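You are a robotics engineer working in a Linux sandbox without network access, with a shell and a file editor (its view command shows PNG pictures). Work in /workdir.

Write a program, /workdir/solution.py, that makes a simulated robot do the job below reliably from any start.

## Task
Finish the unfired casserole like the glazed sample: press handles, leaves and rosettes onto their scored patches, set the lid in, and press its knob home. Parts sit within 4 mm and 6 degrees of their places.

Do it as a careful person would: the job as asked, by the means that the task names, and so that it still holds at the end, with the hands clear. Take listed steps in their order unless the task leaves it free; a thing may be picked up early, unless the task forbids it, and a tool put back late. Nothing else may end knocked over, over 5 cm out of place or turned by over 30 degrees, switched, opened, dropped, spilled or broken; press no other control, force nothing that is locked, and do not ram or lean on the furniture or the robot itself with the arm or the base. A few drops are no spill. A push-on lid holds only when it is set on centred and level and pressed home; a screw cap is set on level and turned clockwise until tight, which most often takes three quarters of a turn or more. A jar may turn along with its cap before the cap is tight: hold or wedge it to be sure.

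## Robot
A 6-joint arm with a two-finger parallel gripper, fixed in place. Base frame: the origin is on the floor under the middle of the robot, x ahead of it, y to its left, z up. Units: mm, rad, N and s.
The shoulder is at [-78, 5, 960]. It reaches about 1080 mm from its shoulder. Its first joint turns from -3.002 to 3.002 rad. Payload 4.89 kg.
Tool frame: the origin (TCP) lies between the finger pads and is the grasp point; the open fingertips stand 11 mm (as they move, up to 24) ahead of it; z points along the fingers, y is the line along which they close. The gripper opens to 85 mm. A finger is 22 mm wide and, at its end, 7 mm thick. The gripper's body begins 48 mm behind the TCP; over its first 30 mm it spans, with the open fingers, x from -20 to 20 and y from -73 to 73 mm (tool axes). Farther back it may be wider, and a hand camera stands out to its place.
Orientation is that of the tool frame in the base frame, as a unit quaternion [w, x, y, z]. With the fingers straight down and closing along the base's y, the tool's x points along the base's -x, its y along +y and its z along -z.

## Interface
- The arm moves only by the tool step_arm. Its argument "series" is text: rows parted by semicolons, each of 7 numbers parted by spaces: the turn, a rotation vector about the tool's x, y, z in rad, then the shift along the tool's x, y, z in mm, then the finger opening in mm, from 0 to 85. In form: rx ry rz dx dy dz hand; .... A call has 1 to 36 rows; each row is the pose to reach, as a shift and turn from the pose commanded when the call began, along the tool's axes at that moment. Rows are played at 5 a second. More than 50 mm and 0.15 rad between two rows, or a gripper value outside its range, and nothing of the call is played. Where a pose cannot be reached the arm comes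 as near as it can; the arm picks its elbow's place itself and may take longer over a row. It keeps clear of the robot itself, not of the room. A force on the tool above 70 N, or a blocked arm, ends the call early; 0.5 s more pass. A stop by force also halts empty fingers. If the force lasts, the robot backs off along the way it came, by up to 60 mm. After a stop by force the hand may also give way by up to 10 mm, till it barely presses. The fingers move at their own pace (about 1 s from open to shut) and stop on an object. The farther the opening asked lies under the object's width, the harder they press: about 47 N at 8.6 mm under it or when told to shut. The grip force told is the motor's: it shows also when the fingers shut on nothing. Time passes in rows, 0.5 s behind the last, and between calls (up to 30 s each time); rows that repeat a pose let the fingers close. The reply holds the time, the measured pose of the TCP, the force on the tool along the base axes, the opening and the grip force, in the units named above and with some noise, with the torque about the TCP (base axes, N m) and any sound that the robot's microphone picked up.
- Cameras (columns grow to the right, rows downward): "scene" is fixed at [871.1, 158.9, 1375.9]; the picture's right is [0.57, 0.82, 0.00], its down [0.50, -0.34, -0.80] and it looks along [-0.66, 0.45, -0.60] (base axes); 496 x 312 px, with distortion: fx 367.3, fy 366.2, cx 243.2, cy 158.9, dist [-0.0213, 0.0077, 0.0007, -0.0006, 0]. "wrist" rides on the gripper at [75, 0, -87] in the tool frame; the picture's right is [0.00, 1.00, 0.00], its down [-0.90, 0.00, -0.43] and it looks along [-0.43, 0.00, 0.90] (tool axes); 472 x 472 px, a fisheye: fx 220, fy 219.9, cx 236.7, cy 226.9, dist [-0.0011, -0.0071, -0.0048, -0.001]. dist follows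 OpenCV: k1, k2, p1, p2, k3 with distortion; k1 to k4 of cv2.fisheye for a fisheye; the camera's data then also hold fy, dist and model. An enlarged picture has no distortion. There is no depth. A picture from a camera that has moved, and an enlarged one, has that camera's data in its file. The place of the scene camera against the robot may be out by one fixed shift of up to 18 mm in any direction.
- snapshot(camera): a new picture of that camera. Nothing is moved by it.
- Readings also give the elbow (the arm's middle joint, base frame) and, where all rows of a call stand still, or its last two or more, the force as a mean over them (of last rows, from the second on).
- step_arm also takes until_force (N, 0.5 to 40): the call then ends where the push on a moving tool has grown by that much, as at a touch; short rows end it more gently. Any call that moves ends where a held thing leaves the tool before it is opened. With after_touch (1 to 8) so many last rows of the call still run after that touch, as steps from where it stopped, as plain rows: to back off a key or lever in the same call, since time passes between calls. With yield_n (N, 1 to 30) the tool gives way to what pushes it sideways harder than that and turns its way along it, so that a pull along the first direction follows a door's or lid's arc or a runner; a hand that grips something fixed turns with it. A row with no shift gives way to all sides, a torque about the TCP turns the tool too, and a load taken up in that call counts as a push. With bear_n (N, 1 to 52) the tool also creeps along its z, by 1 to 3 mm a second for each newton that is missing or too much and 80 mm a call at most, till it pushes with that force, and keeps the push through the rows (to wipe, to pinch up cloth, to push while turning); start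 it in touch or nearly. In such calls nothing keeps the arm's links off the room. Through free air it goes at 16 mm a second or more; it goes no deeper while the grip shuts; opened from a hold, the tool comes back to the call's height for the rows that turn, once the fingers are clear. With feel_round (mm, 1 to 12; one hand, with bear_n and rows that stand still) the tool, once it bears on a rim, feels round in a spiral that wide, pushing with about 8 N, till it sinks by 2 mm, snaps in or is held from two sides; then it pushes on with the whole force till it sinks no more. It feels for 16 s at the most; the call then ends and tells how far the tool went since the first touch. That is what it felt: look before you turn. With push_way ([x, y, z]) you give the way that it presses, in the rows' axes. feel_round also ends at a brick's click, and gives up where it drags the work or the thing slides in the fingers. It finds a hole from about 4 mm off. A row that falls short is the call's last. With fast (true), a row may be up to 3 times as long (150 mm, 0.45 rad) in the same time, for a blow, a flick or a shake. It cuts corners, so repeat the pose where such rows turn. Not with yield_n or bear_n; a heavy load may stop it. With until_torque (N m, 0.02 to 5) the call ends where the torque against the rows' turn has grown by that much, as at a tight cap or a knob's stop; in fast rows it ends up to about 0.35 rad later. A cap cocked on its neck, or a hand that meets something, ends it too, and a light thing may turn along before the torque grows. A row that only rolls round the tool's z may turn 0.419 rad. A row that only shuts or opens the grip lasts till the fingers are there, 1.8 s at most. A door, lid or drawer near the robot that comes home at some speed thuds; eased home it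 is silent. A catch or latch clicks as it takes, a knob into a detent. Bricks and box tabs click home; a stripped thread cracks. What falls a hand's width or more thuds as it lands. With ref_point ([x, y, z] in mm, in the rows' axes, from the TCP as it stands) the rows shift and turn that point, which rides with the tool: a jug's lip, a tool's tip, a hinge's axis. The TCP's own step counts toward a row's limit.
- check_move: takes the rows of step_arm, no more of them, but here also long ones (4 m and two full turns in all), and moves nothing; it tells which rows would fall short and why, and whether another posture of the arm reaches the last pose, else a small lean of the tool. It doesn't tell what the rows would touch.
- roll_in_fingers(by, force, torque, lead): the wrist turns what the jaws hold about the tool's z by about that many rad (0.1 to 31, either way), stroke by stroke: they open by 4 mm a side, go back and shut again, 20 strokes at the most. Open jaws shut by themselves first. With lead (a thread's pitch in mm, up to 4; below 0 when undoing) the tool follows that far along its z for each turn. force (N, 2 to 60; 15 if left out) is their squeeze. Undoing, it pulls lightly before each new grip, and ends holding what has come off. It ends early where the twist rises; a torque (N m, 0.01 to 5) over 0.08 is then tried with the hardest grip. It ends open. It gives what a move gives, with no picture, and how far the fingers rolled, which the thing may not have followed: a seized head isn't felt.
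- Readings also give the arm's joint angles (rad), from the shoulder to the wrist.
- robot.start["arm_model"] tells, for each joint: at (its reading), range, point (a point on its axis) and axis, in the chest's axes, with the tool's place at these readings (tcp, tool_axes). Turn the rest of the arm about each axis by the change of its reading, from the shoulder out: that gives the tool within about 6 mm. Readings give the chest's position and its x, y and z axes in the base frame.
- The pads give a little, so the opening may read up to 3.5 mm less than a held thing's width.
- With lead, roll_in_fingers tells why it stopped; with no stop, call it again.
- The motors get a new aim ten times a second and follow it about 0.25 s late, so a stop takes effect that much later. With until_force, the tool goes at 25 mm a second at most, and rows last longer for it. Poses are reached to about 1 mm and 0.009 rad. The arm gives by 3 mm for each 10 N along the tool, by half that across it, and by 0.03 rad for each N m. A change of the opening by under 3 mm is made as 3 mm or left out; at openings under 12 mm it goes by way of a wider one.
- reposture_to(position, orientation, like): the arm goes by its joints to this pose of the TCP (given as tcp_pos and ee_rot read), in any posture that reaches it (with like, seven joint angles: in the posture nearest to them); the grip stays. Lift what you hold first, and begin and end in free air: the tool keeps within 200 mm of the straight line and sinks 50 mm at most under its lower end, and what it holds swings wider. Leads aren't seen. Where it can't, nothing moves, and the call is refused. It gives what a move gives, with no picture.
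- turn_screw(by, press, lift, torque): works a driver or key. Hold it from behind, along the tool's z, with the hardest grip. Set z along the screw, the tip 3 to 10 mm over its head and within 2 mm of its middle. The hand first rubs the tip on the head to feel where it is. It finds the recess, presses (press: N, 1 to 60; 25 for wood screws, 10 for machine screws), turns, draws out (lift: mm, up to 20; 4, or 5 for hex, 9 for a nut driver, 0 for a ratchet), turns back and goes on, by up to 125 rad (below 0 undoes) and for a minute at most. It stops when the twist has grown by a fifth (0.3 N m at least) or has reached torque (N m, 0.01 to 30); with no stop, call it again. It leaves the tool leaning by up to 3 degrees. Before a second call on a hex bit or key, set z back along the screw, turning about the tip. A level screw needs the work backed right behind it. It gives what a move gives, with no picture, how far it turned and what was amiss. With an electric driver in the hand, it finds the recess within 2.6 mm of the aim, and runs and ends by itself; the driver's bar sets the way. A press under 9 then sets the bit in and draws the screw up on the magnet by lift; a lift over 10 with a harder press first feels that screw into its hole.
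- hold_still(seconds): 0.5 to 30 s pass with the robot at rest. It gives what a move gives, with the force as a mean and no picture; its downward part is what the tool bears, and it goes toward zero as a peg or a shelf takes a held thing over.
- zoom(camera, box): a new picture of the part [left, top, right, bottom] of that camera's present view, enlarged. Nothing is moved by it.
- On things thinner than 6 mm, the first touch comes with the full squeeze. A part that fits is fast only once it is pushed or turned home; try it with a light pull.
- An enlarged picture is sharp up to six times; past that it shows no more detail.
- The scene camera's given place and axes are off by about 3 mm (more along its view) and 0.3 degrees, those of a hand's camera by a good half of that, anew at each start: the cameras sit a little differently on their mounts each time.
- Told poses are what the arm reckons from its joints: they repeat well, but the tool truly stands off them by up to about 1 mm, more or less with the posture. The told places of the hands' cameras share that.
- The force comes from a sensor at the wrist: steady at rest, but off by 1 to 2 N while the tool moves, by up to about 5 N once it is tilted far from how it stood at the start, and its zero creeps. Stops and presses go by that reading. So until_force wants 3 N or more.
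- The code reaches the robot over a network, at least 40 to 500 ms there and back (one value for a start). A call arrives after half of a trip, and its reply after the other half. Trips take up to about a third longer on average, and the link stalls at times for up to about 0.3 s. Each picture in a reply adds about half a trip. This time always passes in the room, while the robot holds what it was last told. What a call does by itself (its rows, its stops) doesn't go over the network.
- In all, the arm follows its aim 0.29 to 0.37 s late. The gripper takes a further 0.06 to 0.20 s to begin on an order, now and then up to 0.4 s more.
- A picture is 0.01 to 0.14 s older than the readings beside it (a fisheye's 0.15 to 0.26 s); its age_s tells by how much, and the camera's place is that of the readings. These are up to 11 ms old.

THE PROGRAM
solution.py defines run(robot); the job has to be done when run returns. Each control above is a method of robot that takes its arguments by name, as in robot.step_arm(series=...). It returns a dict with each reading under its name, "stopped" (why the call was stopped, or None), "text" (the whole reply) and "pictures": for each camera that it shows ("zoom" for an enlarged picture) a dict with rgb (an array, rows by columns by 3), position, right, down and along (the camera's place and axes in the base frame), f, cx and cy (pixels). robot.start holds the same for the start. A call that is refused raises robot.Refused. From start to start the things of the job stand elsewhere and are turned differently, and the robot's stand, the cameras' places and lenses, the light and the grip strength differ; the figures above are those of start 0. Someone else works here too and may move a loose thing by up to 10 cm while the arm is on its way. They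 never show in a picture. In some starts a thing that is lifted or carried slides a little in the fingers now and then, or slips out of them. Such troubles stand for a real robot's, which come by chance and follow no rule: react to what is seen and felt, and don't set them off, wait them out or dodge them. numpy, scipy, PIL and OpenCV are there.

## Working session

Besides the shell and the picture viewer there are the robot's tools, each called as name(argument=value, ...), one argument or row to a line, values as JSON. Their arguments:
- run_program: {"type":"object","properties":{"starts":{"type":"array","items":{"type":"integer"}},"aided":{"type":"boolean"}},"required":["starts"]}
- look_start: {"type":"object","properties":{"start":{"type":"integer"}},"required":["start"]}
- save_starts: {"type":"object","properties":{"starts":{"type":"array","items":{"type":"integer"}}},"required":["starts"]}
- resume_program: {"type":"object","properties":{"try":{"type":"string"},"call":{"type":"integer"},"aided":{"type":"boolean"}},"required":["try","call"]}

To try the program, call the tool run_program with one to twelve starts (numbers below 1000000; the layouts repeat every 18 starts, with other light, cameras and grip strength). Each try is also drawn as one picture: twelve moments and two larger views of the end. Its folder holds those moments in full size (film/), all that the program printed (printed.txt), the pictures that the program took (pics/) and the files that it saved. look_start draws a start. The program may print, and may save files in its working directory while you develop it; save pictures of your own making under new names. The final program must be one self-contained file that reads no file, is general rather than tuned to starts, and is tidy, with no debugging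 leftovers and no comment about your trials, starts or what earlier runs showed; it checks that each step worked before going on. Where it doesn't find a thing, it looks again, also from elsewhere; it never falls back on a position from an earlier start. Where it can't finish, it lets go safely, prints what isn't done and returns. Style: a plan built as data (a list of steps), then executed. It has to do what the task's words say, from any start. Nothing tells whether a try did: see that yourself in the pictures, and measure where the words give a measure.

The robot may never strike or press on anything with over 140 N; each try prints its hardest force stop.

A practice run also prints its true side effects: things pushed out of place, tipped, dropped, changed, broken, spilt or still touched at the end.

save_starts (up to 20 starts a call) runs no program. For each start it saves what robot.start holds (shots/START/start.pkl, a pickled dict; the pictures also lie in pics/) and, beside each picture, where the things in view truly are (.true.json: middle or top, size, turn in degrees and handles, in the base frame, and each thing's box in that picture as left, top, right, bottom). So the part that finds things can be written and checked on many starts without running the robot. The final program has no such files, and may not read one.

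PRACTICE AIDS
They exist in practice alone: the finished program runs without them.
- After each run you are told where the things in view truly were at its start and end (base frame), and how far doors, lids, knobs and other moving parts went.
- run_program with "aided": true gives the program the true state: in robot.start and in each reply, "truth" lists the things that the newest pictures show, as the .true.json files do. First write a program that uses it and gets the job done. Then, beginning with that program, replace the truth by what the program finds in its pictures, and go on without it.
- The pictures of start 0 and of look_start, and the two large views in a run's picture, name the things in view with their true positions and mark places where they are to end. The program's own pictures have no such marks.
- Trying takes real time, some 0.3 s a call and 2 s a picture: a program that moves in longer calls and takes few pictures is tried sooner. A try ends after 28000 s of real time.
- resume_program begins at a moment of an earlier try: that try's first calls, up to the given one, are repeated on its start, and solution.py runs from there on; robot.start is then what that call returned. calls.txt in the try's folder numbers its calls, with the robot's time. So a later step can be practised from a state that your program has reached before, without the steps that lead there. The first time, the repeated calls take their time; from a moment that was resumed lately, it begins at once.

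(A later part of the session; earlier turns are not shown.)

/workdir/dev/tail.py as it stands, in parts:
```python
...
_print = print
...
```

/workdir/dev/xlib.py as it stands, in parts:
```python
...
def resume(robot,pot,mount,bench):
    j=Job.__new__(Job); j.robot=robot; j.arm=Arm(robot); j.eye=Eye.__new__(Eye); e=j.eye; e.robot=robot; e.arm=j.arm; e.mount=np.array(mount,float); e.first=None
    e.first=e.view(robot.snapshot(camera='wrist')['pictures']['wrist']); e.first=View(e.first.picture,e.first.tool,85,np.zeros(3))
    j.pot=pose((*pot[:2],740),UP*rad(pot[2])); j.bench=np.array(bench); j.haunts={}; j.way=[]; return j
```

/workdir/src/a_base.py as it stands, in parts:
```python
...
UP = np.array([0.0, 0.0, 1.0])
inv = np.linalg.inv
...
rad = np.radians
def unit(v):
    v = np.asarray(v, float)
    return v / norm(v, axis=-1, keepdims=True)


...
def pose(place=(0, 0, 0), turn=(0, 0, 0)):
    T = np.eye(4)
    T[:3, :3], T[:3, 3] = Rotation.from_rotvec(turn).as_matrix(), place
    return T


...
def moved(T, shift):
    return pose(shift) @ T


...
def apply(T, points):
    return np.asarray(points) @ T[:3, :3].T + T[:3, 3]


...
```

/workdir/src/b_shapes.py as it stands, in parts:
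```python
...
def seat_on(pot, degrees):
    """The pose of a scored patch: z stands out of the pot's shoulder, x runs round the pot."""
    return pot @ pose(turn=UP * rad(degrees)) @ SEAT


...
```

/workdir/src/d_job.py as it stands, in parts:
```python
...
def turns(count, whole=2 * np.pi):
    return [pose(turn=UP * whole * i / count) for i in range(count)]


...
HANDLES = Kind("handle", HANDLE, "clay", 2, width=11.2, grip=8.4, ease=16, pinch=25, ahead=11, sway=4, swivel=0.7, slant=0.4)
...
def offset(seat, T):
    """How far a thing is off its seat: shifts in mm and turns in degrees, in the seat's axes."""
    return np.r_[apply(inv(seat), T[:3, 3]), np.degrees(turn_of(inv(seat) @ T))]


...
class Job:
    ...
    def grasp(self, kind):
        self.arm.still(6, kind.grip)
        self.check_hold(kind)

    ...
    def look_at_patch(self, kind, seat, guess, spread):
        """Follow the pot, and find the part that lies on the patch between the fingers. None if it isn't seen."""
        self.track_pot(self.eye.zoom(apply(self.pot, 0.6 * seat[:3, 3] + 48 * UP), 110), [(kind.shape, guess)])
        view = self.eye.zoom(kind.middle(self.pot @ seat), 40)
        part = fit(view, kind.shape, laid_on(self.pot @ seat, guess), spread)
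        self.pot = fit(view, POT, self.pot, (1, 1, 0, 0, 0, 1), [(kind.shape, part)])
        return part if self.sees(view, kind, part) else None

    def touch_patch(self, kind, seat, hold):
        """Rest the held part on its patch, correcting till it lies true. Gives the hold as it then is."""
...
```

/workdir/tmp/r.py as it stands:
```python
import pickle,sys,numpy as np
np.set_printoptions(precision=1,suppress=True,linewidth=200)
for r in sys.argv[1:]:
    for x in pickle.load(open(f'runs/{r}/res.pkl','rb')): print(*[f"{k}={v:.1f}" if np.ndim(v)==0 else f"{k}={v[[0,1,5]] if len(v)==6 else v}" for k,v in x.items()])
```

```bash
cd /workdir && cat > dev/y3.py <<'EOF'
def run(robot):
    j=resume(robot,(173.5,675.5,-135),(-1.73,1.58,.5),(5.166,.1,.239)); arm=j.arm; arm.hand=8.4; kind=HANDLES; rng=np.random.default_rng(1); R=[]
    seat=min((seat_on(np.eye(4),-90)@t for t in turns(2)),key=lambda s:-(j.pot@s)[:3,0]@arm.tool[:3,0])
    nominal=j.nominal=kind.hold(rad(10)); hold=inv(j.pot@seat)@arm.tool
    try:
      for k in range(16):
        D,slant=[(1.5,.4),(4,.4),(2.5,.4),(4,.1)][k%4]; ease=16
        P0=j.pot; hold,touch=j.touch_patch(kind,seat,hold); P1=j.pot; F1=arm.force
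        normal=(j.pot@seat)[:3,2]; downhill=unit(normal*normal[2]-UP); B=np.array([np.cross(downhill,normal),downhill,normal])
        arm.play([moved(touch,D*unit(slant*downhill-normal))]*6,[kind.grip]*2+[ease]*4); F=arm.force
        play=(arm.width-kind.width)/2; centred=arm.tool@inv(hold)
        part=j.look_at_patch(kind,seat,moved(centred,downhill*play/2),(2.5,2.5,0,4,0,1.5))
        slide=(apply(part,UP*kind.pinch)-apply(centred,UP*kind.pinch))@downhill; error=offset(j.pot@seat,part); inw=-unit(normal*(1,1,0))
        R.append(dict(D=D,slant=slant,gap=play-slide,s2=(j.pot-P1)[:3,3]@inw,F1=B@(F1-F)))
        if play-slide>.8:
            A=arm.aim; fs=[]; up=play+slide
            for d in up+np.arange(0,2.6,.4):
                arm.play([moved(A,downhill*d)]*4); fs.append(-(arm.force-F)@downhill)
                if max(fs)-fs[-1]>.5: break
            R[-1]['fs']=np.array(fs+[0]*(7-len(fs)))
            p2=j.look_at_patch(kind,seat,part,(2.5,2.5,0,4,0,1.5)); R[-1]['after']=offset(j.pot@seat,p2)[[1,3]] if p2 is not None else -1
            arm.play([A]*3)
        hold=nominal; across=apply(inv(j.pot@seat)@centred,UP*kind.pinch)[1]
        arm.play([j.pot@seat@pose((error[0],across,0.3))@hold]*3); j.grasp(kind)
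    except Exception as e: _print(repr(e))
    pickle.dump(R,open('res.pkl','wb')); open('notes.txt','w').write('\n'.join(NOTES))
EOF
cat src/a_base.py src/b_shapes.py src/c_sight.py src/d_job.py dev/tail.py dev/xlib.py dev/y3.py > solution.py
```

```text
(no output)
```

resume_program(
  try="047_start6",
  call=52,
)

```text
start 6: the program ran to its end; ended at 158 s after 26 calls; force stops 0; side effects: cas handle1 is still touched; picture: runs/053_start6/film.png
truly, at the start (base frame, mm): loop handle middle [346.0, 592.0, 780.0], turned 49.0 degrees; loop handle middle [407.0, 540.0, 780.0], turned 49.0 degrees; clay leaf middle [294.0, 531.0, 769.0], turned -41.0 degrees; clay leaf middle [355.0, 479.0, 769.0], turned -41.0 degrees; clay rosette middle [242.0, 471.0, 769.0], turned -41.0 degrees; clay rosette middle [303.0, 418.0, 769.0], turned -41.0 degrees; knobless lid middle [75.0, 887.0, 757.0], turned 58.0 degrees; clay knob middle [-133.0, 759.0, 754.0], turned -142.0 degrees; unfired casserole middle [173.0, 675.0, 803.0], turned -45.0 degrees; slate slab middle [325.0, 505.0, 752.0], turned -41.0 degrees
truly, at the end (base frame, mm): loop handle middle [101.0, 749.0, 842.0], turned 45.0 degrees; clay leaf middle [355.0, 479.0, 769.0], turned -41.0 degrees; clay rosette middle [242.0, 471.0, 769.0], turned -41.0 degrees; clay rosette middle [303.0, 418.0, 769.0], turned -41.0 degrees; knobless lid middle [75.0, 887.0, 757.0], turned 58.0 degrees; clay knob middle [-133.0, 759.0, 754.0], turned -142.0 degrees; unfired casserole middle [173.0, 676.0, 803.0], turned -45.0 degrees; yellow witness cone middle [-129.0, 890.0, 774.0], turned -45.0 degrees; pink witness cone middle [-154.0, 864.0, 774.0], turned -45.0 degrees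; dark cone rack middle [-156.0, 863.0, 748.0], turned 45.0 degrees; white witness cone middle [-179.0, 839.0, 774.0], turned -45.0 degrees; little red pot middle [-54.0, 1030.0, 769.0], turned -45.0 degrees; glazed sample middle [315.0, 986.0, 929.0], turned -45.0 degrees; sample plinth middle [315.0, 986.0, 795.0], turned -45.0 degrees; slate slab middle [325.0, 505.0, 752.0], turned -41.0 degrees
truly, parts that move: brown carton left top flap turns from 90 (shut) to 0 (open) degrees: 0 at the start, 0 to 0 on the way, 0 at the end; brown carton left wall turns from 90 (shut) to 0 (open) degrees: 2 at the start, 2 to 2 on the way, 2 at the end
Trouble('the handle sits askew in the fingers')
```

```bash
cd /workdir && python tmp/r.py 053_start6 | sed 's/slant/sl/;s/play=[0-9.]* //' | cut -c1-150
```

```text
D=1.5 sl=0.4 gap=2.8 s2=-0.5 F1=[0.5 0.1 2.8] fs=[0.3 0.2 0.2 2.  0.7 0.  0. ] after=[-10.  -13.7]
```

```bash
cd /workdir && ls && cat build.sh && wc -l src/*.py && cat src/a_base.py src/b_shapes.py
```

```text
build.sh
dev
pics
runs
shots
solution.py
src
start0
tmp
#!/bin/bash
# build.sh dev | final
cd /workdir
if [ "$1" = final ]; then cat src/a_base.py src/b_shapes.py src/c_sight.py src/d_job.py | grep -v '#D$' > solution.py
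else cat src/a_base.py src/b_shapes.py src/c_sight.py src/d_job.py dev/tail.py > solution.py; fi
python -c "import ast;ast.parse(open('solution.py').read())" && wc -l solution.py
  221 src/a_base.py
  124 src/b_shapes.py
  233 src/c_sight.py
  417 src/d_job.py
  995 total
"""Finish the unfired casserole: press on handles, leaves and rosettes, set the lid in, press its knob home.

Lengths are in mm, angles in rad unless said otherwise, and poses are 4 x 4 matrices in the base frame.
"""
from dataclasses import dataclass

import cv2
import numpy as np
from scipy import ndimage
from scipy.spatial.transform import Rotation

# ---------------------------------------------------------------- geometry

UP = np.array([0.0, 0.0, 1.0])
inv = np.linalg.inv
norm = np.linalg.norm
rad = np.radians


def unit(v):
    v = np.asarray(v, float)
    return v / norm(v, axis=-1, keepdims=True)


def level(angle):
    """Level unit vector(s) with this bearing."""
    return np.stack([np.cos(angle), np.sin(angle), np.zeros_like(angle, float)], -1)


def bearing(v):
    return np.arctan2(v[1], v[0])


def wrap(angle, period=2 * np.pi):
    return (angle + period / 2) % period - period / 2


def pose(place=(0, 0, 0), turn=(0, 0, 0)):
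    T = np.eye(4)
    T[:3, :3], T[:3, 3] = Rotation.from_rotvec(turn).as_matrix(), place
    return T


def frame(place, z, x):
    """The pose at place with this z axis, and its x axis as near to x as can be."""
    z = unit(z)
    y = unit(np.cross(z, x))
    T = pose(place)
    T[:3, :3] = np.column_stack([np.cross(y, z), y, z])
    return T


def moved(T, shift):
    return pose(shift) @ T


def at_height(T, z):
    return moved(T, UP * (z - T[2, 3]))


def apply(T, points):
    return np.asarray(points) @ T[:3, :3].T + T[:3, 3]


def turn_of(T):
    return Rotation.from_matrix(T[:3, :3]).as_rotvec()


# ---------------------------------------------------------------- arm

BENCH = 740
CLEAR_HEIGHT = BENCH + 315


class Trouble(Exception):
    """A step did not work out; it may be tried again."""


class Slipped(Trouble):
    """The held thing has left the fingers."""


class Arm:
    """Moves the tool through poses, and knows which poses it can reach."""

    def __init__(self, robot):
        self.robot = robot
        start, model = robot.start, robot.start["arm_model"]
        chest = pose(start["chest position"])
        chest[:3, :3] = np.transpose(start["chest axes"])
        self.joints = [i for i, axis in enumerate(model["axis"]) if norm(axis) > 0.5]
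        self.zero = np.array(model["at"])[self.joints]
        self.limits = np.array(model["range"])[self.joints]
        self.points = apply(chest, model["point"])[self.joints]
        self.axes = unit(np.array(model["axis"])[self.joints] @ chest[:3, :3].T)
        self.home = chest @ frame(model["tcp"], model["tool_axes"][2], model["tool_axes"][0])
        self.read(start)
        self.aim, self.hand = self.tool, 85.0

    def read(self, reply):
        w, x, y, z = reply["ee_rot"]
        self.tool = pose(reply["tcp_pos"], Rotation.from_quat([x, y, z, w]).as_rotvec())
        self.angles = np.array(reply["joint angles"])[self.joints]
        self.force = np.array(reply.get("mean force", reply["force"]))
        self.width, self.squeeze = reply["grip_width"], reply["finger_force"]

    def outward(self, place):
        """The level direction from the robot to a place."""
        return level(bearing(place - self.points[0]))

    def forward(self, angles):
        """The tool's pose at these joint angles, and its Jacobian."""
        T, axes, points = np.eye(4), [], []
        for axis, point, angle in zip(self.axes, self.points, angles - self.zero):
            axes.append(T[:3, :3] @ axis)
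            points.append(apply(T, point))
            T = T @ pose(point, axis * angle) @ pose(-point)
        T = T @ self.home
        return T, np.hstack([np.cross(axes, T[:3, 3] - points), 300 * np.array(axes)]).T

    def solve(self, goal):
        """Joint angles for a pose in the arm's present posture, or None."""
        angles = self.angles.copy()
        for _ in range(50):
            T, jacobian = self.forward(angles)
            error = np.r_[goal[:3, 3] - T[:3, 3], 300 * turn_of(goal @ inv(T))]
            if norm(error) < 0.3:
                angles[-1] = wrap(angles[-1])
                return angles if abs(angles[-1]) < self.limits[-1, 1] - 0.05 else None
            step = np.linalg.solve(jacobian.T @ jacobian + 25 * np.eye(6), jacobian.T @ error)
            angles += step / max(1, abs(step).max() / 0.35)
            angles[:-1] = np.clip(angles[:-1], *self.limits[:-1].T)
        return None

    def reaches(self, *goals, spare=15):
        """Whether all these poses can be reached, with some reach to spare."""
        return all(self.solve(moved(T, self.outward(T[:3, 3]) * extra)) is not None
                   for T in goals for extra in (spare, 0))

    def play(self, poses, hand=None, **options):
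        """One step_arm call through these poses, with one opening or one for each; gives its reply."""
        openings = np.broadcast_to(self.hand if hand is None else hand, len(poses))
        steps = [inv(self.aim) @ T for T in poses]
        rows = (" ".join(f"{v:.4f}" for v in (*turn_of(S), *S[:3, 3], opening)) for S, opening in zip(steps, openings))
        reply = self.robot.step_arm(series=";".join(rows), **options)
        self.read(reply)
        self.aim, self.hand = self.tool if reply["stopped"] or "bear_n" in options else poses[-1], openings[-1]
        if "left the tool" in (reply["stopped"] or ""):
            raise Slipped("it slipped out of the fingers")
        return reply

    def still(self, rows=4, hand=None, **options):
        return self.play([self.aim] * rows, hand, **options)

    def path(self, goals, step):
        """Rows along straight lines through the goals; wide turns go the way that the joints allow."""
        rows, last, angles = [], self.aim, self.angles
        for goal in goals:
            turn = turn_of(inv(last) @ goal)
            count = int(np.ceil(max(norm(goal[:3, 3] - last[:3, 3]) / step, norm(turn) / 0.12, 1)))
            ends = self.solve(goal)
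            if ends is None:
                raise Trouble("a pose is out of reach")
            by_joints = abs(ends - angles).max() > 0.4
            if by_joints:
                count = max(count, int(np.ceil(abs(ends - angles).sum() / 0.1)))
            for share in np.arange(1, count) / count:
                T = self.forward(angles + (ends - angles) * share)[0] if by_joints else last @ pose(turn=turn * share)
                T[:3, 3] = last[:3, 3] + (goal[:3, 3] - last[:3, 3]) * share
                rows.append(T)
            rows.append(goal)
            last, angles = goal, ends
        return rows

    def move(self, *goals, hand=None, step=40, touch=None):
        """Go through the goals. With touch (N) it stops at a contact, and tells whether there was one."""
        rows = self.path(goals, step) + [goals[-1]]
        options = {"until_force": touch} if touch else {}
        for first in range(0, len(rows), 36):
            stopped = self.play(rows[first:first + 36], hand, **options)["stopped"]
            if stopped and touch:
                return True
            if stopped:
                raise Trouble(f"the arm was stopped: {stopped}")
        miss = self.tool[:3, 3] - self.aim[:3, 3]
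        if norm(miss) > 6:
            self.aim = self.tool
            raise Trouble("the arm fell short")
        self.aim = moved(self.aim, miss / 2)
        return False

    def travel(self, goal, hand=None):
        """Go to a pose by way of a height that clears everything on the bench."""
        self.move(self.above(self.aim), self.above(goal), goal, hand=hand)

    def above(self, T):
        """A pose over T at the travelling height, drawn in toward the robot as far as its reach demands."""
        raised = at_height(T, max(T[2, 3], CLEAR_HEIGHT))
        options = (moved(raised, -pull * self.outward(T[:3, 3])) for pull in range(0, 200, 20))
        return next((option for option in options if self.reaches(option, spare=5)), T)

    def withdraw(self, shift):
        """Take the opened fingers off a thing, which may be told as the thing leaving them."""
        goal = moved(self.aim, shift)
        try:
            self.move(goal, step=15)
        except Slipped:
            self.move(goal, step=15)

    def feel(self, way, depth, force, step):
        """Go this way, by depth at most, till the tool bears lightly on something; gives the pose of the touch."""
        self.still(3)
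        rest, goal = self.force, moved(self.aim, way * depth)
        while self.move(goal, step=step, touch=force):
            touch = self.aim
            self.play([moved(touch, way * 1.5)] * 3)
            if (rest - self.force) @ way > 1:
                return touch
            if (goal - self.aim)[:3, 3] @ way < 0:
                break
        raise Trouble("it met nothing where it was to touch")


# ---------------------------------------------------------------- shapes


class Shape:
    """A solid given by its signed distance function. Its origin is the middle of its foot."""

    def __init__(self, distance, radius, height, shell=1.5, tries=300000):
        self.distance, self.radius, self.height = distance, radius, height
        low, high = np.array([-radius, -radius, 0]) - shell, np.array([radius, radius, height]) + shell
        cloud = np.random.default_rng(0).uniform(low, high, (tries, 3))
        cloud = cloud[abs(distance(cloud) - 0.6 * shell) < 0.4 * shell]
        for _ in range(2):
            slope = np.stack([distance(cloud + d) - distance(cloud - d) for d in 0.1 * np.eye(3)], -1) / 0.2
            self.normals = unit(slope + 1e-9)
            self.points = cloud - self.normals * (distance(cloud) / (norm(slope, axis=1) + 1e-9))[:, None]
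            cloud = self.points + self.normals * shell / 2

    def hides(self, points, eye):
        """Which points lie behind the solid, seen from eye."""
        rays = unit(eye - points)
        middle = ((UP * self.height / 2 - points) * rays).sum(1, keepdims=True)
        first = np.maximum(middle - self.radius, 0)
        steps = first + np.linspace(0.1, 1, 24) ** 1.5 * np.maximum(middle + self.radius - first, 0)
        return self.distance(points[:, None] + rays[:, None] * steps[..., None]).min(1) < -0.3

    def grazed(self, eye):
        """Points where the line of sight grazes the solid, the truest first, and their outward directions."""
        slant = abs(np.einsum("ij,ij->i", self.normals, unit(self.points - eye)))
        chosen = np.flatnonzero(slant < 0.1)
        chosen = chosen[np.argsort(slant[chosen])]
        return self.points[chosen], self.normals[chosen]

    def outline(self, eye, spacing):
        """The grazed points that can be seen from eye, thinned out to this spacing."""
        points, normals = self.grazed(eye)
        cells = np.floor(unit(points - eye) * norm(eye) / spacing) @ (1, 1e4, 1e8)
        chosen = np.unique(cells, return_index=True)[1]
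        chosen = chosen[~self.hides(points[chosen], eye)]
        return points[chosen], normals[chosen]


def turned(profile, swell=lambda angle: 1):
    """Distance function of a profile (radius, height) swept round z; swell scales the radius by the bearing."""
    corners = np.array(profile, float)
    corners = np.vstack([corners, corners[::-1] * (-1, 1)])
    r, z = np.arange(0, corners[:, 0].max() + 8, 0.25), np.arange(-8, corners[:, 1].max() + 8, 0.25)
    grid = np.stack(np.meshgrid(r, z, indexing="ij"), -1)
    table, inside = np.full(grid.shape[:2], np.inf), np.zeros(grid.shape[:2], bool)
    for a, b in zip(corners, np.roll(corners, 1, 0)):
        share = np.clip((grid - a) @ (b - a) / ((b - a) @ (b - a)), 0, 1)
        table = np.minimum(table, norm(grid - a - share[..., None] * (b - a), axis=-1))
        if a[1] != b[1]:
            crossing = a[0] + (z - a[1]) * (b[0] - a[0]) / (b[1] - a[1])
            inside ^= ((a[1] > z) != (b[1] > z)) & (r[:, None] < crossing)
    table[inside] *= -1

    def distance(p):
        radius = np.hypot(p[..., 0], p[..., 1]) / swell(np.arctan2(p[..., 1], p[..., 0]))
        beyond = np.hypot(np.maximum(radius - r[-1], 0), p[..., 2] - np.clip(p[..., 2], z[0], z[-1]))
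        return ndimage.map_coordinates(table, [4 * radius, 4 * (p[..., 2] - z[0])], order=1, mode="nearest") + beyond
    return distance


HANDLE_FOOT = turned([(8.1, 0), (8, 1.5), (5.8, 9.5)])


def handle_distance(p):
    x, y, z = abs(p[..., 0]), p[..., 1], p[..., 2] - 3.5
    arch = np.sqrt((np.hypot(x, np.maximum(z, 0)) - 21.2) ** 2 + y ** 2 + np.minimum(z, 0) ** 2) - 5.8
    return np.minimum(np.maximum(arch, -p[..., 2]), HANDLE_FOOT(np.stack([x - 21.2, y, p[..., 2]], -1)))


def leaf_swell(angle):
    across = 10.2 * abs(np.sin(angle))
    return (np.hypot(across, 15.55) - across) / 8.4


def rosette_swell(angle):
    return 0.92 + 0.08 * np.cos(8 * angle)


def slab_distance(p):
    beyond = abs(p - UP * 12.5) - (83, 118, 10.5)
    return norm(np.maximum(beyond, 0), axis=-1) + np.minimum(beyond.max(-1), 0) - 2


SEAT = frame((87.3, 0, 93.3), (np.sin(rad(46)), 0, np.cos(rad(46))), (0, 1, 0))
PATCHES = {90: (33.4, 12), -90: (33.4, 12), 54: (17.6, 9.8), -54: (17.6, 9.8), 18: (13.5, 13.5), -18: (13.5, 13.5)}


def seat_on(pot, degrees):
    """The pose of a scored patch: z stands out of the pot's shoulder, x runs round the pot."""
    return pot @ pose(turn=UP * rad(degrees)) @ SEAT


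class Pot(Shape):
    """The casserole on its bat. Its x axis points between the two round patches."""

    def __init__(self):
        profile = [(108, 0), (110.2, 2.3), (110.2, 8.2), (68, 8.2), (80, 21), (87.4, 31), (94.3, 43), (99.4, 57),
                   (100.3, 65), (99.3, 76), (97.5, 80), (86.3, 92.3), (76, 102), (72, 112), (74, 117.6), (77.1, 118.9),
                   (78.4, 122), (77.1, 125.1), (74, 126.4), (71, 126.2), (69.2, 124), (68.7, 115.5), (59.8, 115),
                   (60, 110), (90, 75), (92, 55), (62, 15)]
        super().__init__(turned(profile), 110, 126, shell=3, tries=1200000)
        ring = level(np.linspace(0, 2 * np.pi, 120, endpoint=False))
        self.patches = [(seat_on(np.eye(4), degrees), ring * (a, b, 0) - 0.9 * UP, unit(ring * (b, a, 0)))
                        for degrees, (a, b) in PATCHES.items()]

    def grazed(self, eye):
        curves = [(apply(seat, points), normals @ seat[:3, :3].T) for seat, points, normals in self.patches
                  if unit(eye - seat[:3, 3]) @ seat[:3, 2] > 0.3]
        return tuple(map(np.vstack, zip(*curves, super().grazed(eye))))


HANDLE = Shape(handle_distance, 30, 31, tries=600000)
LEAF = Shape(turned([(7.4, 0), (8.4, 1.4), (8.4, 5.9), (7.5, 8.3)], leaf_swell), 17, 8.3, tries=100000)
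ROSETTE = Shape(turned([(12.5, 0), (12.5, 5.8), (11.1, 7.6)], rosette_swell), 13, 8, tries=100000)
LID = Shape(turned([(66.5, 0), (66.5, 5.2), (50, 13), (30, 20), (8, 23), (8, 33), (6.5, 35)]), 67, 35, shell=2.5, tries=600000)
KNOB = Shape(turned([(10.5, 0), (11, 10), (12, 14), (19.3, 18), (19, 23), (17.3, 25.7), (10, 28)]), 20, 28, tries=150000)
SLAB = Shape(slab_distance, 150, 25, shell=3)
POT = Pot()
POT_HULL = Shape(turned([(110, 0), (110, 8), (99, 76), (78, 125)]), 110, 126, shell=4, tries=100000)
```

```bash
cd /workdir && cat src/c_sight.py
```

```text
# ---------------------------------------------------------------- sight


def sample(image, pixels):
    """Image values at an array (..., 2) of pixel places; zero outside."""
    count = pixels.size // 2
    places = np.zeros((count // 1024 + 1, 1024, 2), np.float32)
    places.reshape(-1, 2)[:count] = pixels.reshape(-1, 2)
    values = cv2.remap(image, places, None, cv2.INTER_LINEAR).reshape(-1, *image.shape[2:])
    return values[:count].reshape(*pixels.shape[:-1], *image.shape[2:])


def blur(image, sigma):
    return cv2.GaussianBlur(image, (0, 0), sigma) if sigma else image


def fingertips(opening):
    """How far the fingertips stand ahead of the TCP."""
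    return np.interp(opening, (0, 25, 40, 60, 85), (24.3, 24.2, 23, 19.5, 11))


class View:
    """A picture of the hand camera, with the camera's pose and the hand's state."""

    def __init__(self, picture, tool, opening, mount):
        self.picture, self.tool, self.opening = picture, tool, opening
        self.camera = pose(picture["position"] + tool[:3, :3] @ mount)
        self.camera[:3, :3] = np.column_stack([picture["right"], picture["down"], picture["along"]])
        self.eye = self.camera[:3, 3]
        red, green, blue = np.log(np.moveaxis(picture["rgb"].astype(np.float32), -1, 0) + 12)
        self.colour = np.dstack([green, red - green, green - blue])
        self.fields = {}

    def project(self, points):
        p, c = self.picture, (points - self.eye) @ self.camera[:3, :3]
        side = np.hypot(c[..., 0], c[..., 1]) + 1e-9
        if p.get("model") == "fisheye":
            angle = np.arctan2(side, c[..., 2])
            scale = angle * np.polyval([*p["dist"][::-1], 1], angle ** 2) / side
        else:
            scale = 1 / np.maximum(c[..., 2], 1e-3)
        return c[..., :2] * scale[..., None] * (p["f"], p.get("fy", p["f"])) + (p["cx"], p["cy"])

    def shows(self, points):
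        """Which points are in the picture and not behind the gripper."""
        pixels, (rows, columns) = self.project(points), self.colour.shape[:2]
        inside = ((pixels > 4) & (pixels < (columns - 5, rows - 5))).all(-1)
        inside &= unit(points - self.eye) @ self.camera[:3, 2] > 0.45
        eye, ends = apply(inv(self.tool), self.eye), apply(inv(self.tool), points)
        for x in np.linspace(-12, 12, 5):
            share = (eye[0] - x) / np.maximum(eye[0] - ends[..., 0], 1e-3)
            side = abs(eye[1] + share * (ends[..., 1] - eye[1])) - self.opening / 2
            back = fingertips(self.opening) + 1 - (eye[2] + share * (ends[..., 2] - eye[2]))
            inside &= (share > 1) | (back < 0) | ((back < 55) & ((side < -1) | (side > 10 + 0.7 * back)))
        return inside

    def edges(self, sigma):
        """The field of edges, evened in strength, as the cosine and sine of twice their direction."""
        if not self.fields:
            colour = blur(self.colour * np.float32((1, 2, 1.5)), 1.0)
            dy, dx = np.gradient(colour, axis=(0, 1))
            xx, yy, xy = (dx * dx).sum(-1), (dy * dy).sum(-1), (dx * dy).sum(-1)
            self.fields[0] = np.dstack([xx - yy, 2 * xy]) / (2 * blur(xx + yy, 3) + 0.012 ** 2)[..., None]
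        if sigma not in self.fields:
            self.fields[sigma] = blur(self.fields[0], sigma)
        return self.fields[sigma]

    def paint(self, name, bench, shaded=False):
        """How well each pixel has the colour of this name, from 0 to 1, given the colour of the bench."""
        light, red, yellow = np.moveaxis(self.colour - np.float32(bench), -1, 0)
        grey = ramp(yellow, 0.25, 0.12) * ramp(abs(red), 0.22, 0.12)
        return {"clay": ramp(yellow, 0.08, 0.28) * ramp(red, -0.06, 0.03) * ramp(red, 0.42, 0.3),
                "green": ramp(red, -0.06, -0.22),
                "white": grey if shaded else grey * ramp(light, -0.45, 0.3),
                "slate": grey * ramp(light, -0.25, -0.55) * ramp(light, -1.8, -1.3)}[name]

    def grain(self, place):
        """The size of a pixel at a place, in mm."""
        return norm(place - self.eye) / self.picture["f"]

    def outline(self, shape, T, covers=()):
        """The outline of a shape at pose T as seen here: points (shape's frame), pixels, outward directions."""
        eye = apply(inv(T), self.eye)
        points, normals = shape.outline(eye, 5 * self.grain(T[:3, 3]))
        seen = self.shows(apply(T, points))
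        for other, place in covers:
            seen &= ~other.hides(apply(inv(place) @ T, points), apply(inv(place), self.eye))
        points, normals = points[seen], normals[seen]
        pixels = self.project(apply(T, points))
        along = self.project(apply(T, points + 0.1 * np.cross(normals, unit(points - eye)))) - pixels
        outward = self.project(apply(T, points + 0.1 * normals)) - pixels
        across = unit(along[:, ::-1] * (1, -1) + 1e-12)
        return points, pixels, across * np.sign((across * outward).sum(1))[:, None]


def ramp(values, low, high):
    return np.clip((values - low) / (high - low), 0, 1)


def disc(centre, radius, step):
    """A level grid of places round centre."""
    marks = np.arange(-radius, radius + step / 2, step)
    grid = np.stack(np.meshgrid(marks, marks, [0]), -1).reshape(-1, 3)
    return centre + grid[norm(grid, axis=1) <= radius]


def search(view, shape, paint, stances, places):
    """Scores and poses (a stance at a place) where the paint fills the shape's outline and ends there, best first."""
    middles = places + apply(stances[0], UP * shape.height / 2)
    reach = int(shape.radius / view.grain(places.mean(0))) | 1
    places = places[view.shows(middles) & (sample(cv2.blur(paint, (reach, reach)), view.project(middles)) > 0.12)]
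    tiles = np.floor(5 * unit(places - view.eye)) @ (1, 1e2, 1e4)
    scores = np.zeros((len(stances), len(places)))
    for tile in np.unique(tiles):
        here = places[tiles == tile]
        margin = max(1.5, shape.radius / 20, 1.3 * view.grain(here[0]))
        for row, stance in zip(scores, stances):
            points, normals = shape.outline(apply(inv(stance), view.eye - here.mean(0)), shape.radius / 5)
            inner, outer = (sample(paint, view.project(here[:, None] + apply(stance, points + normals * side)))
                            for side in (-margin, margin))
            row[tiles == tile] = (inner - outer).mean(1)
    best, scores, found = scores.argmax(0), scores.max(0), []
    while scores.max(initial=0) > 0.2 and len(found) < 5:
        i = scores.argmax()
        found.append((scores[i], moved(stances[best[i]], places[i])))
        scores[norm(places - places[i], axis=1) < max(13, shape.radius / 3)] = 0
    return found


def bench_colour(view, centre):
    """The commonest colour among the lighter and greyer places round centre."""
    places = disc(centre, 330, 8)
    colours = sample(view.colour, view.project(places[view.shows(places)]))
    colours = colours[colours[:, 0] > np.percentile(colours[:, 0], 35)]
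    tint = colours[:, 1] + colours[:, 2]
    colour = np.median(colours[tint < np.percentile(tint, 25) + 0.12], 0)
    for _ in range(3):
        colour = np.median(colours[norm((colours - colour) * (1, 3, 2), axis=1) < 0.25], 0)
    return colour


def doubled(directions):
    x, y = directions.T
    return np.float32(np.column_stack([x * x - y * y, 2 * x * y]))


def fit(view, shape, guess, spread, covers=(), axes=None):
    """The pose near guess that best lays the shape's outline on the edges in the view.

    spread tells how far the guess may be out, along (mm) and about (degrees) the axes, which default to its own.
    """
    rng, scale = np.random.default_rng(0), np.r_[spread[:3], rad(spread[3:])]
    axes, freedoms = guess if axes is None else axes, np.diag(scale)[scale > 0]

    def placed(change):
        return axes @ pose(*np.split(change @ freedoms, 2)) @ inv(axes) @ guess

    best, scatter, count = np.zeros(len(freedoms)), np.eye(len(freedoms)), 2000
    for sigma in (5, 2.5, 1.2, 0):
        points, pixels, outward = view.outline(shape, placed(best), covers)
        if len(points) < 10:
            break
        start = best
        slopes = [(view.project(apply(placed(best + d), points)) - pixels).ravel() * 100 for d in 0.01 * np.eye(len(best))]
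        for _ in range(3):
            changes = np.vstack([best, rng.multivariate_normal(best, scatter, count)])
            shifted = pixels + ((changes - start) @ slopes).reshape(len(changes), -1, 2)
            scores = np.einsum("kij,ij->k", sample(view.edges(sigma), shifted), doubled(outward))
            elite = changes[np.argsort(0.01 * scores.max() * (changes ** 2).sum(1) - scores)[:20]]
            best, count = elite[0], 300
            scatter = 0.25 * scatter + (elite - best).T @ (elite - best) / len(elite)
    return placed(best)


def match(view, shape, T, covers=()):
    """The share of the shape's outline that lies on an edge."""
    _, pixels, outward = view.outline(shape, T, covers)
    near = pixels + outward * np.arange(-1, 2)[:, None, None]
    return ((sample(view.edges(0), near) * doubled(outward)).sum(-1).max(0) > 0.4).sum() / max(len(pixels), 20)


def filled(view, shape, T, paint, covers=()):
    """How well the paint fills the shape's outline."""
    _, pixels, outward = view.outline(shape, T, covers)
    return sample(paint, pixels - outward * 2.5 / view.grain(T[:3, 3])).sum() / max(len(pixels), 20)


def facing(view, pot):
    """The pot, turned so that its scored patches lie on those in the view."""
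    rings = np.array([apply(seat, ring) for seat, ring, _ in POT.patches])

    def misfit(T):
        pixels = view.project(apply(T, rings))
        along = unit(np.roll(pixels, 1, 1) - np.roll(pixels, -1, 1)).reshape(-1, 2)
        return (sample(view.edges(1.2), pixels.reshape(-1, 2)) * doubled(along)).sum()
    return min((pot @ pose(turn=UP * angle) for angle in rad(np.arange(360))), key=misfit)


class Eye:
    """Takes pictures with the hand camera. mount is how far the camera truly sits from its told place."""

    def __init__(self, robot, arm):
        self.robot, self.arm, self.mount = robot, arm, np.zeros(3)
        self.first = self.view(robot.start["pictures"]["wrist"])

    def view(self, picture):
        LOG.append(dict(picture, tool=self.arm.tool, w=self.arm.width, mount=self.mount, fits=[], tag=tag()))  #D
        picture["log"] = LOG[-1]  #D
        return View(picture, self.arm.tool, self.arm.width, self.mount)

    def whole(self):
        return self.view(self.robot.snapshot(camera="wrist")["pictures"]["wrist"])

    def zoom(self, place, radius):
        """An enlarged picture of what lies within radius of a place."""
        first = self.first
        place = apply(first.tool @ inv(self.arm.tool), place)
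        half = np.clip(np.arctan(radius / norm(place - first.eye)) * first.picture["f"], 40, 200)
        middle = np.clip(first.project(place), half, np.array(first.colour.shape[1::-1]) - half)
        box = np.r_[middle - half, middle + half].astype(int).tolist()
        return self.view(self.robot.zoom(camera="wrist", box=box)["pictures"]["zoom"])

    def stand(self, place, distance, side=UP, x=None):
        """A pose of the tool from which a place is seen from this side, or from as near to it as the arm reaches."""
        outward, offset = self.arm.outward(place), apply(inv(self.first.tool), self.first.eye)
        for lean in np.arange(0, 1, 0.15):
            back = unit(side - lean * outward)
            T = frame(place + back * distance, -back, -outward if x is None else x) @ pose(-offset)
            if self.arm.reaches(T):
                return T
        raise Trouble("a place to look from is out of reach")
```

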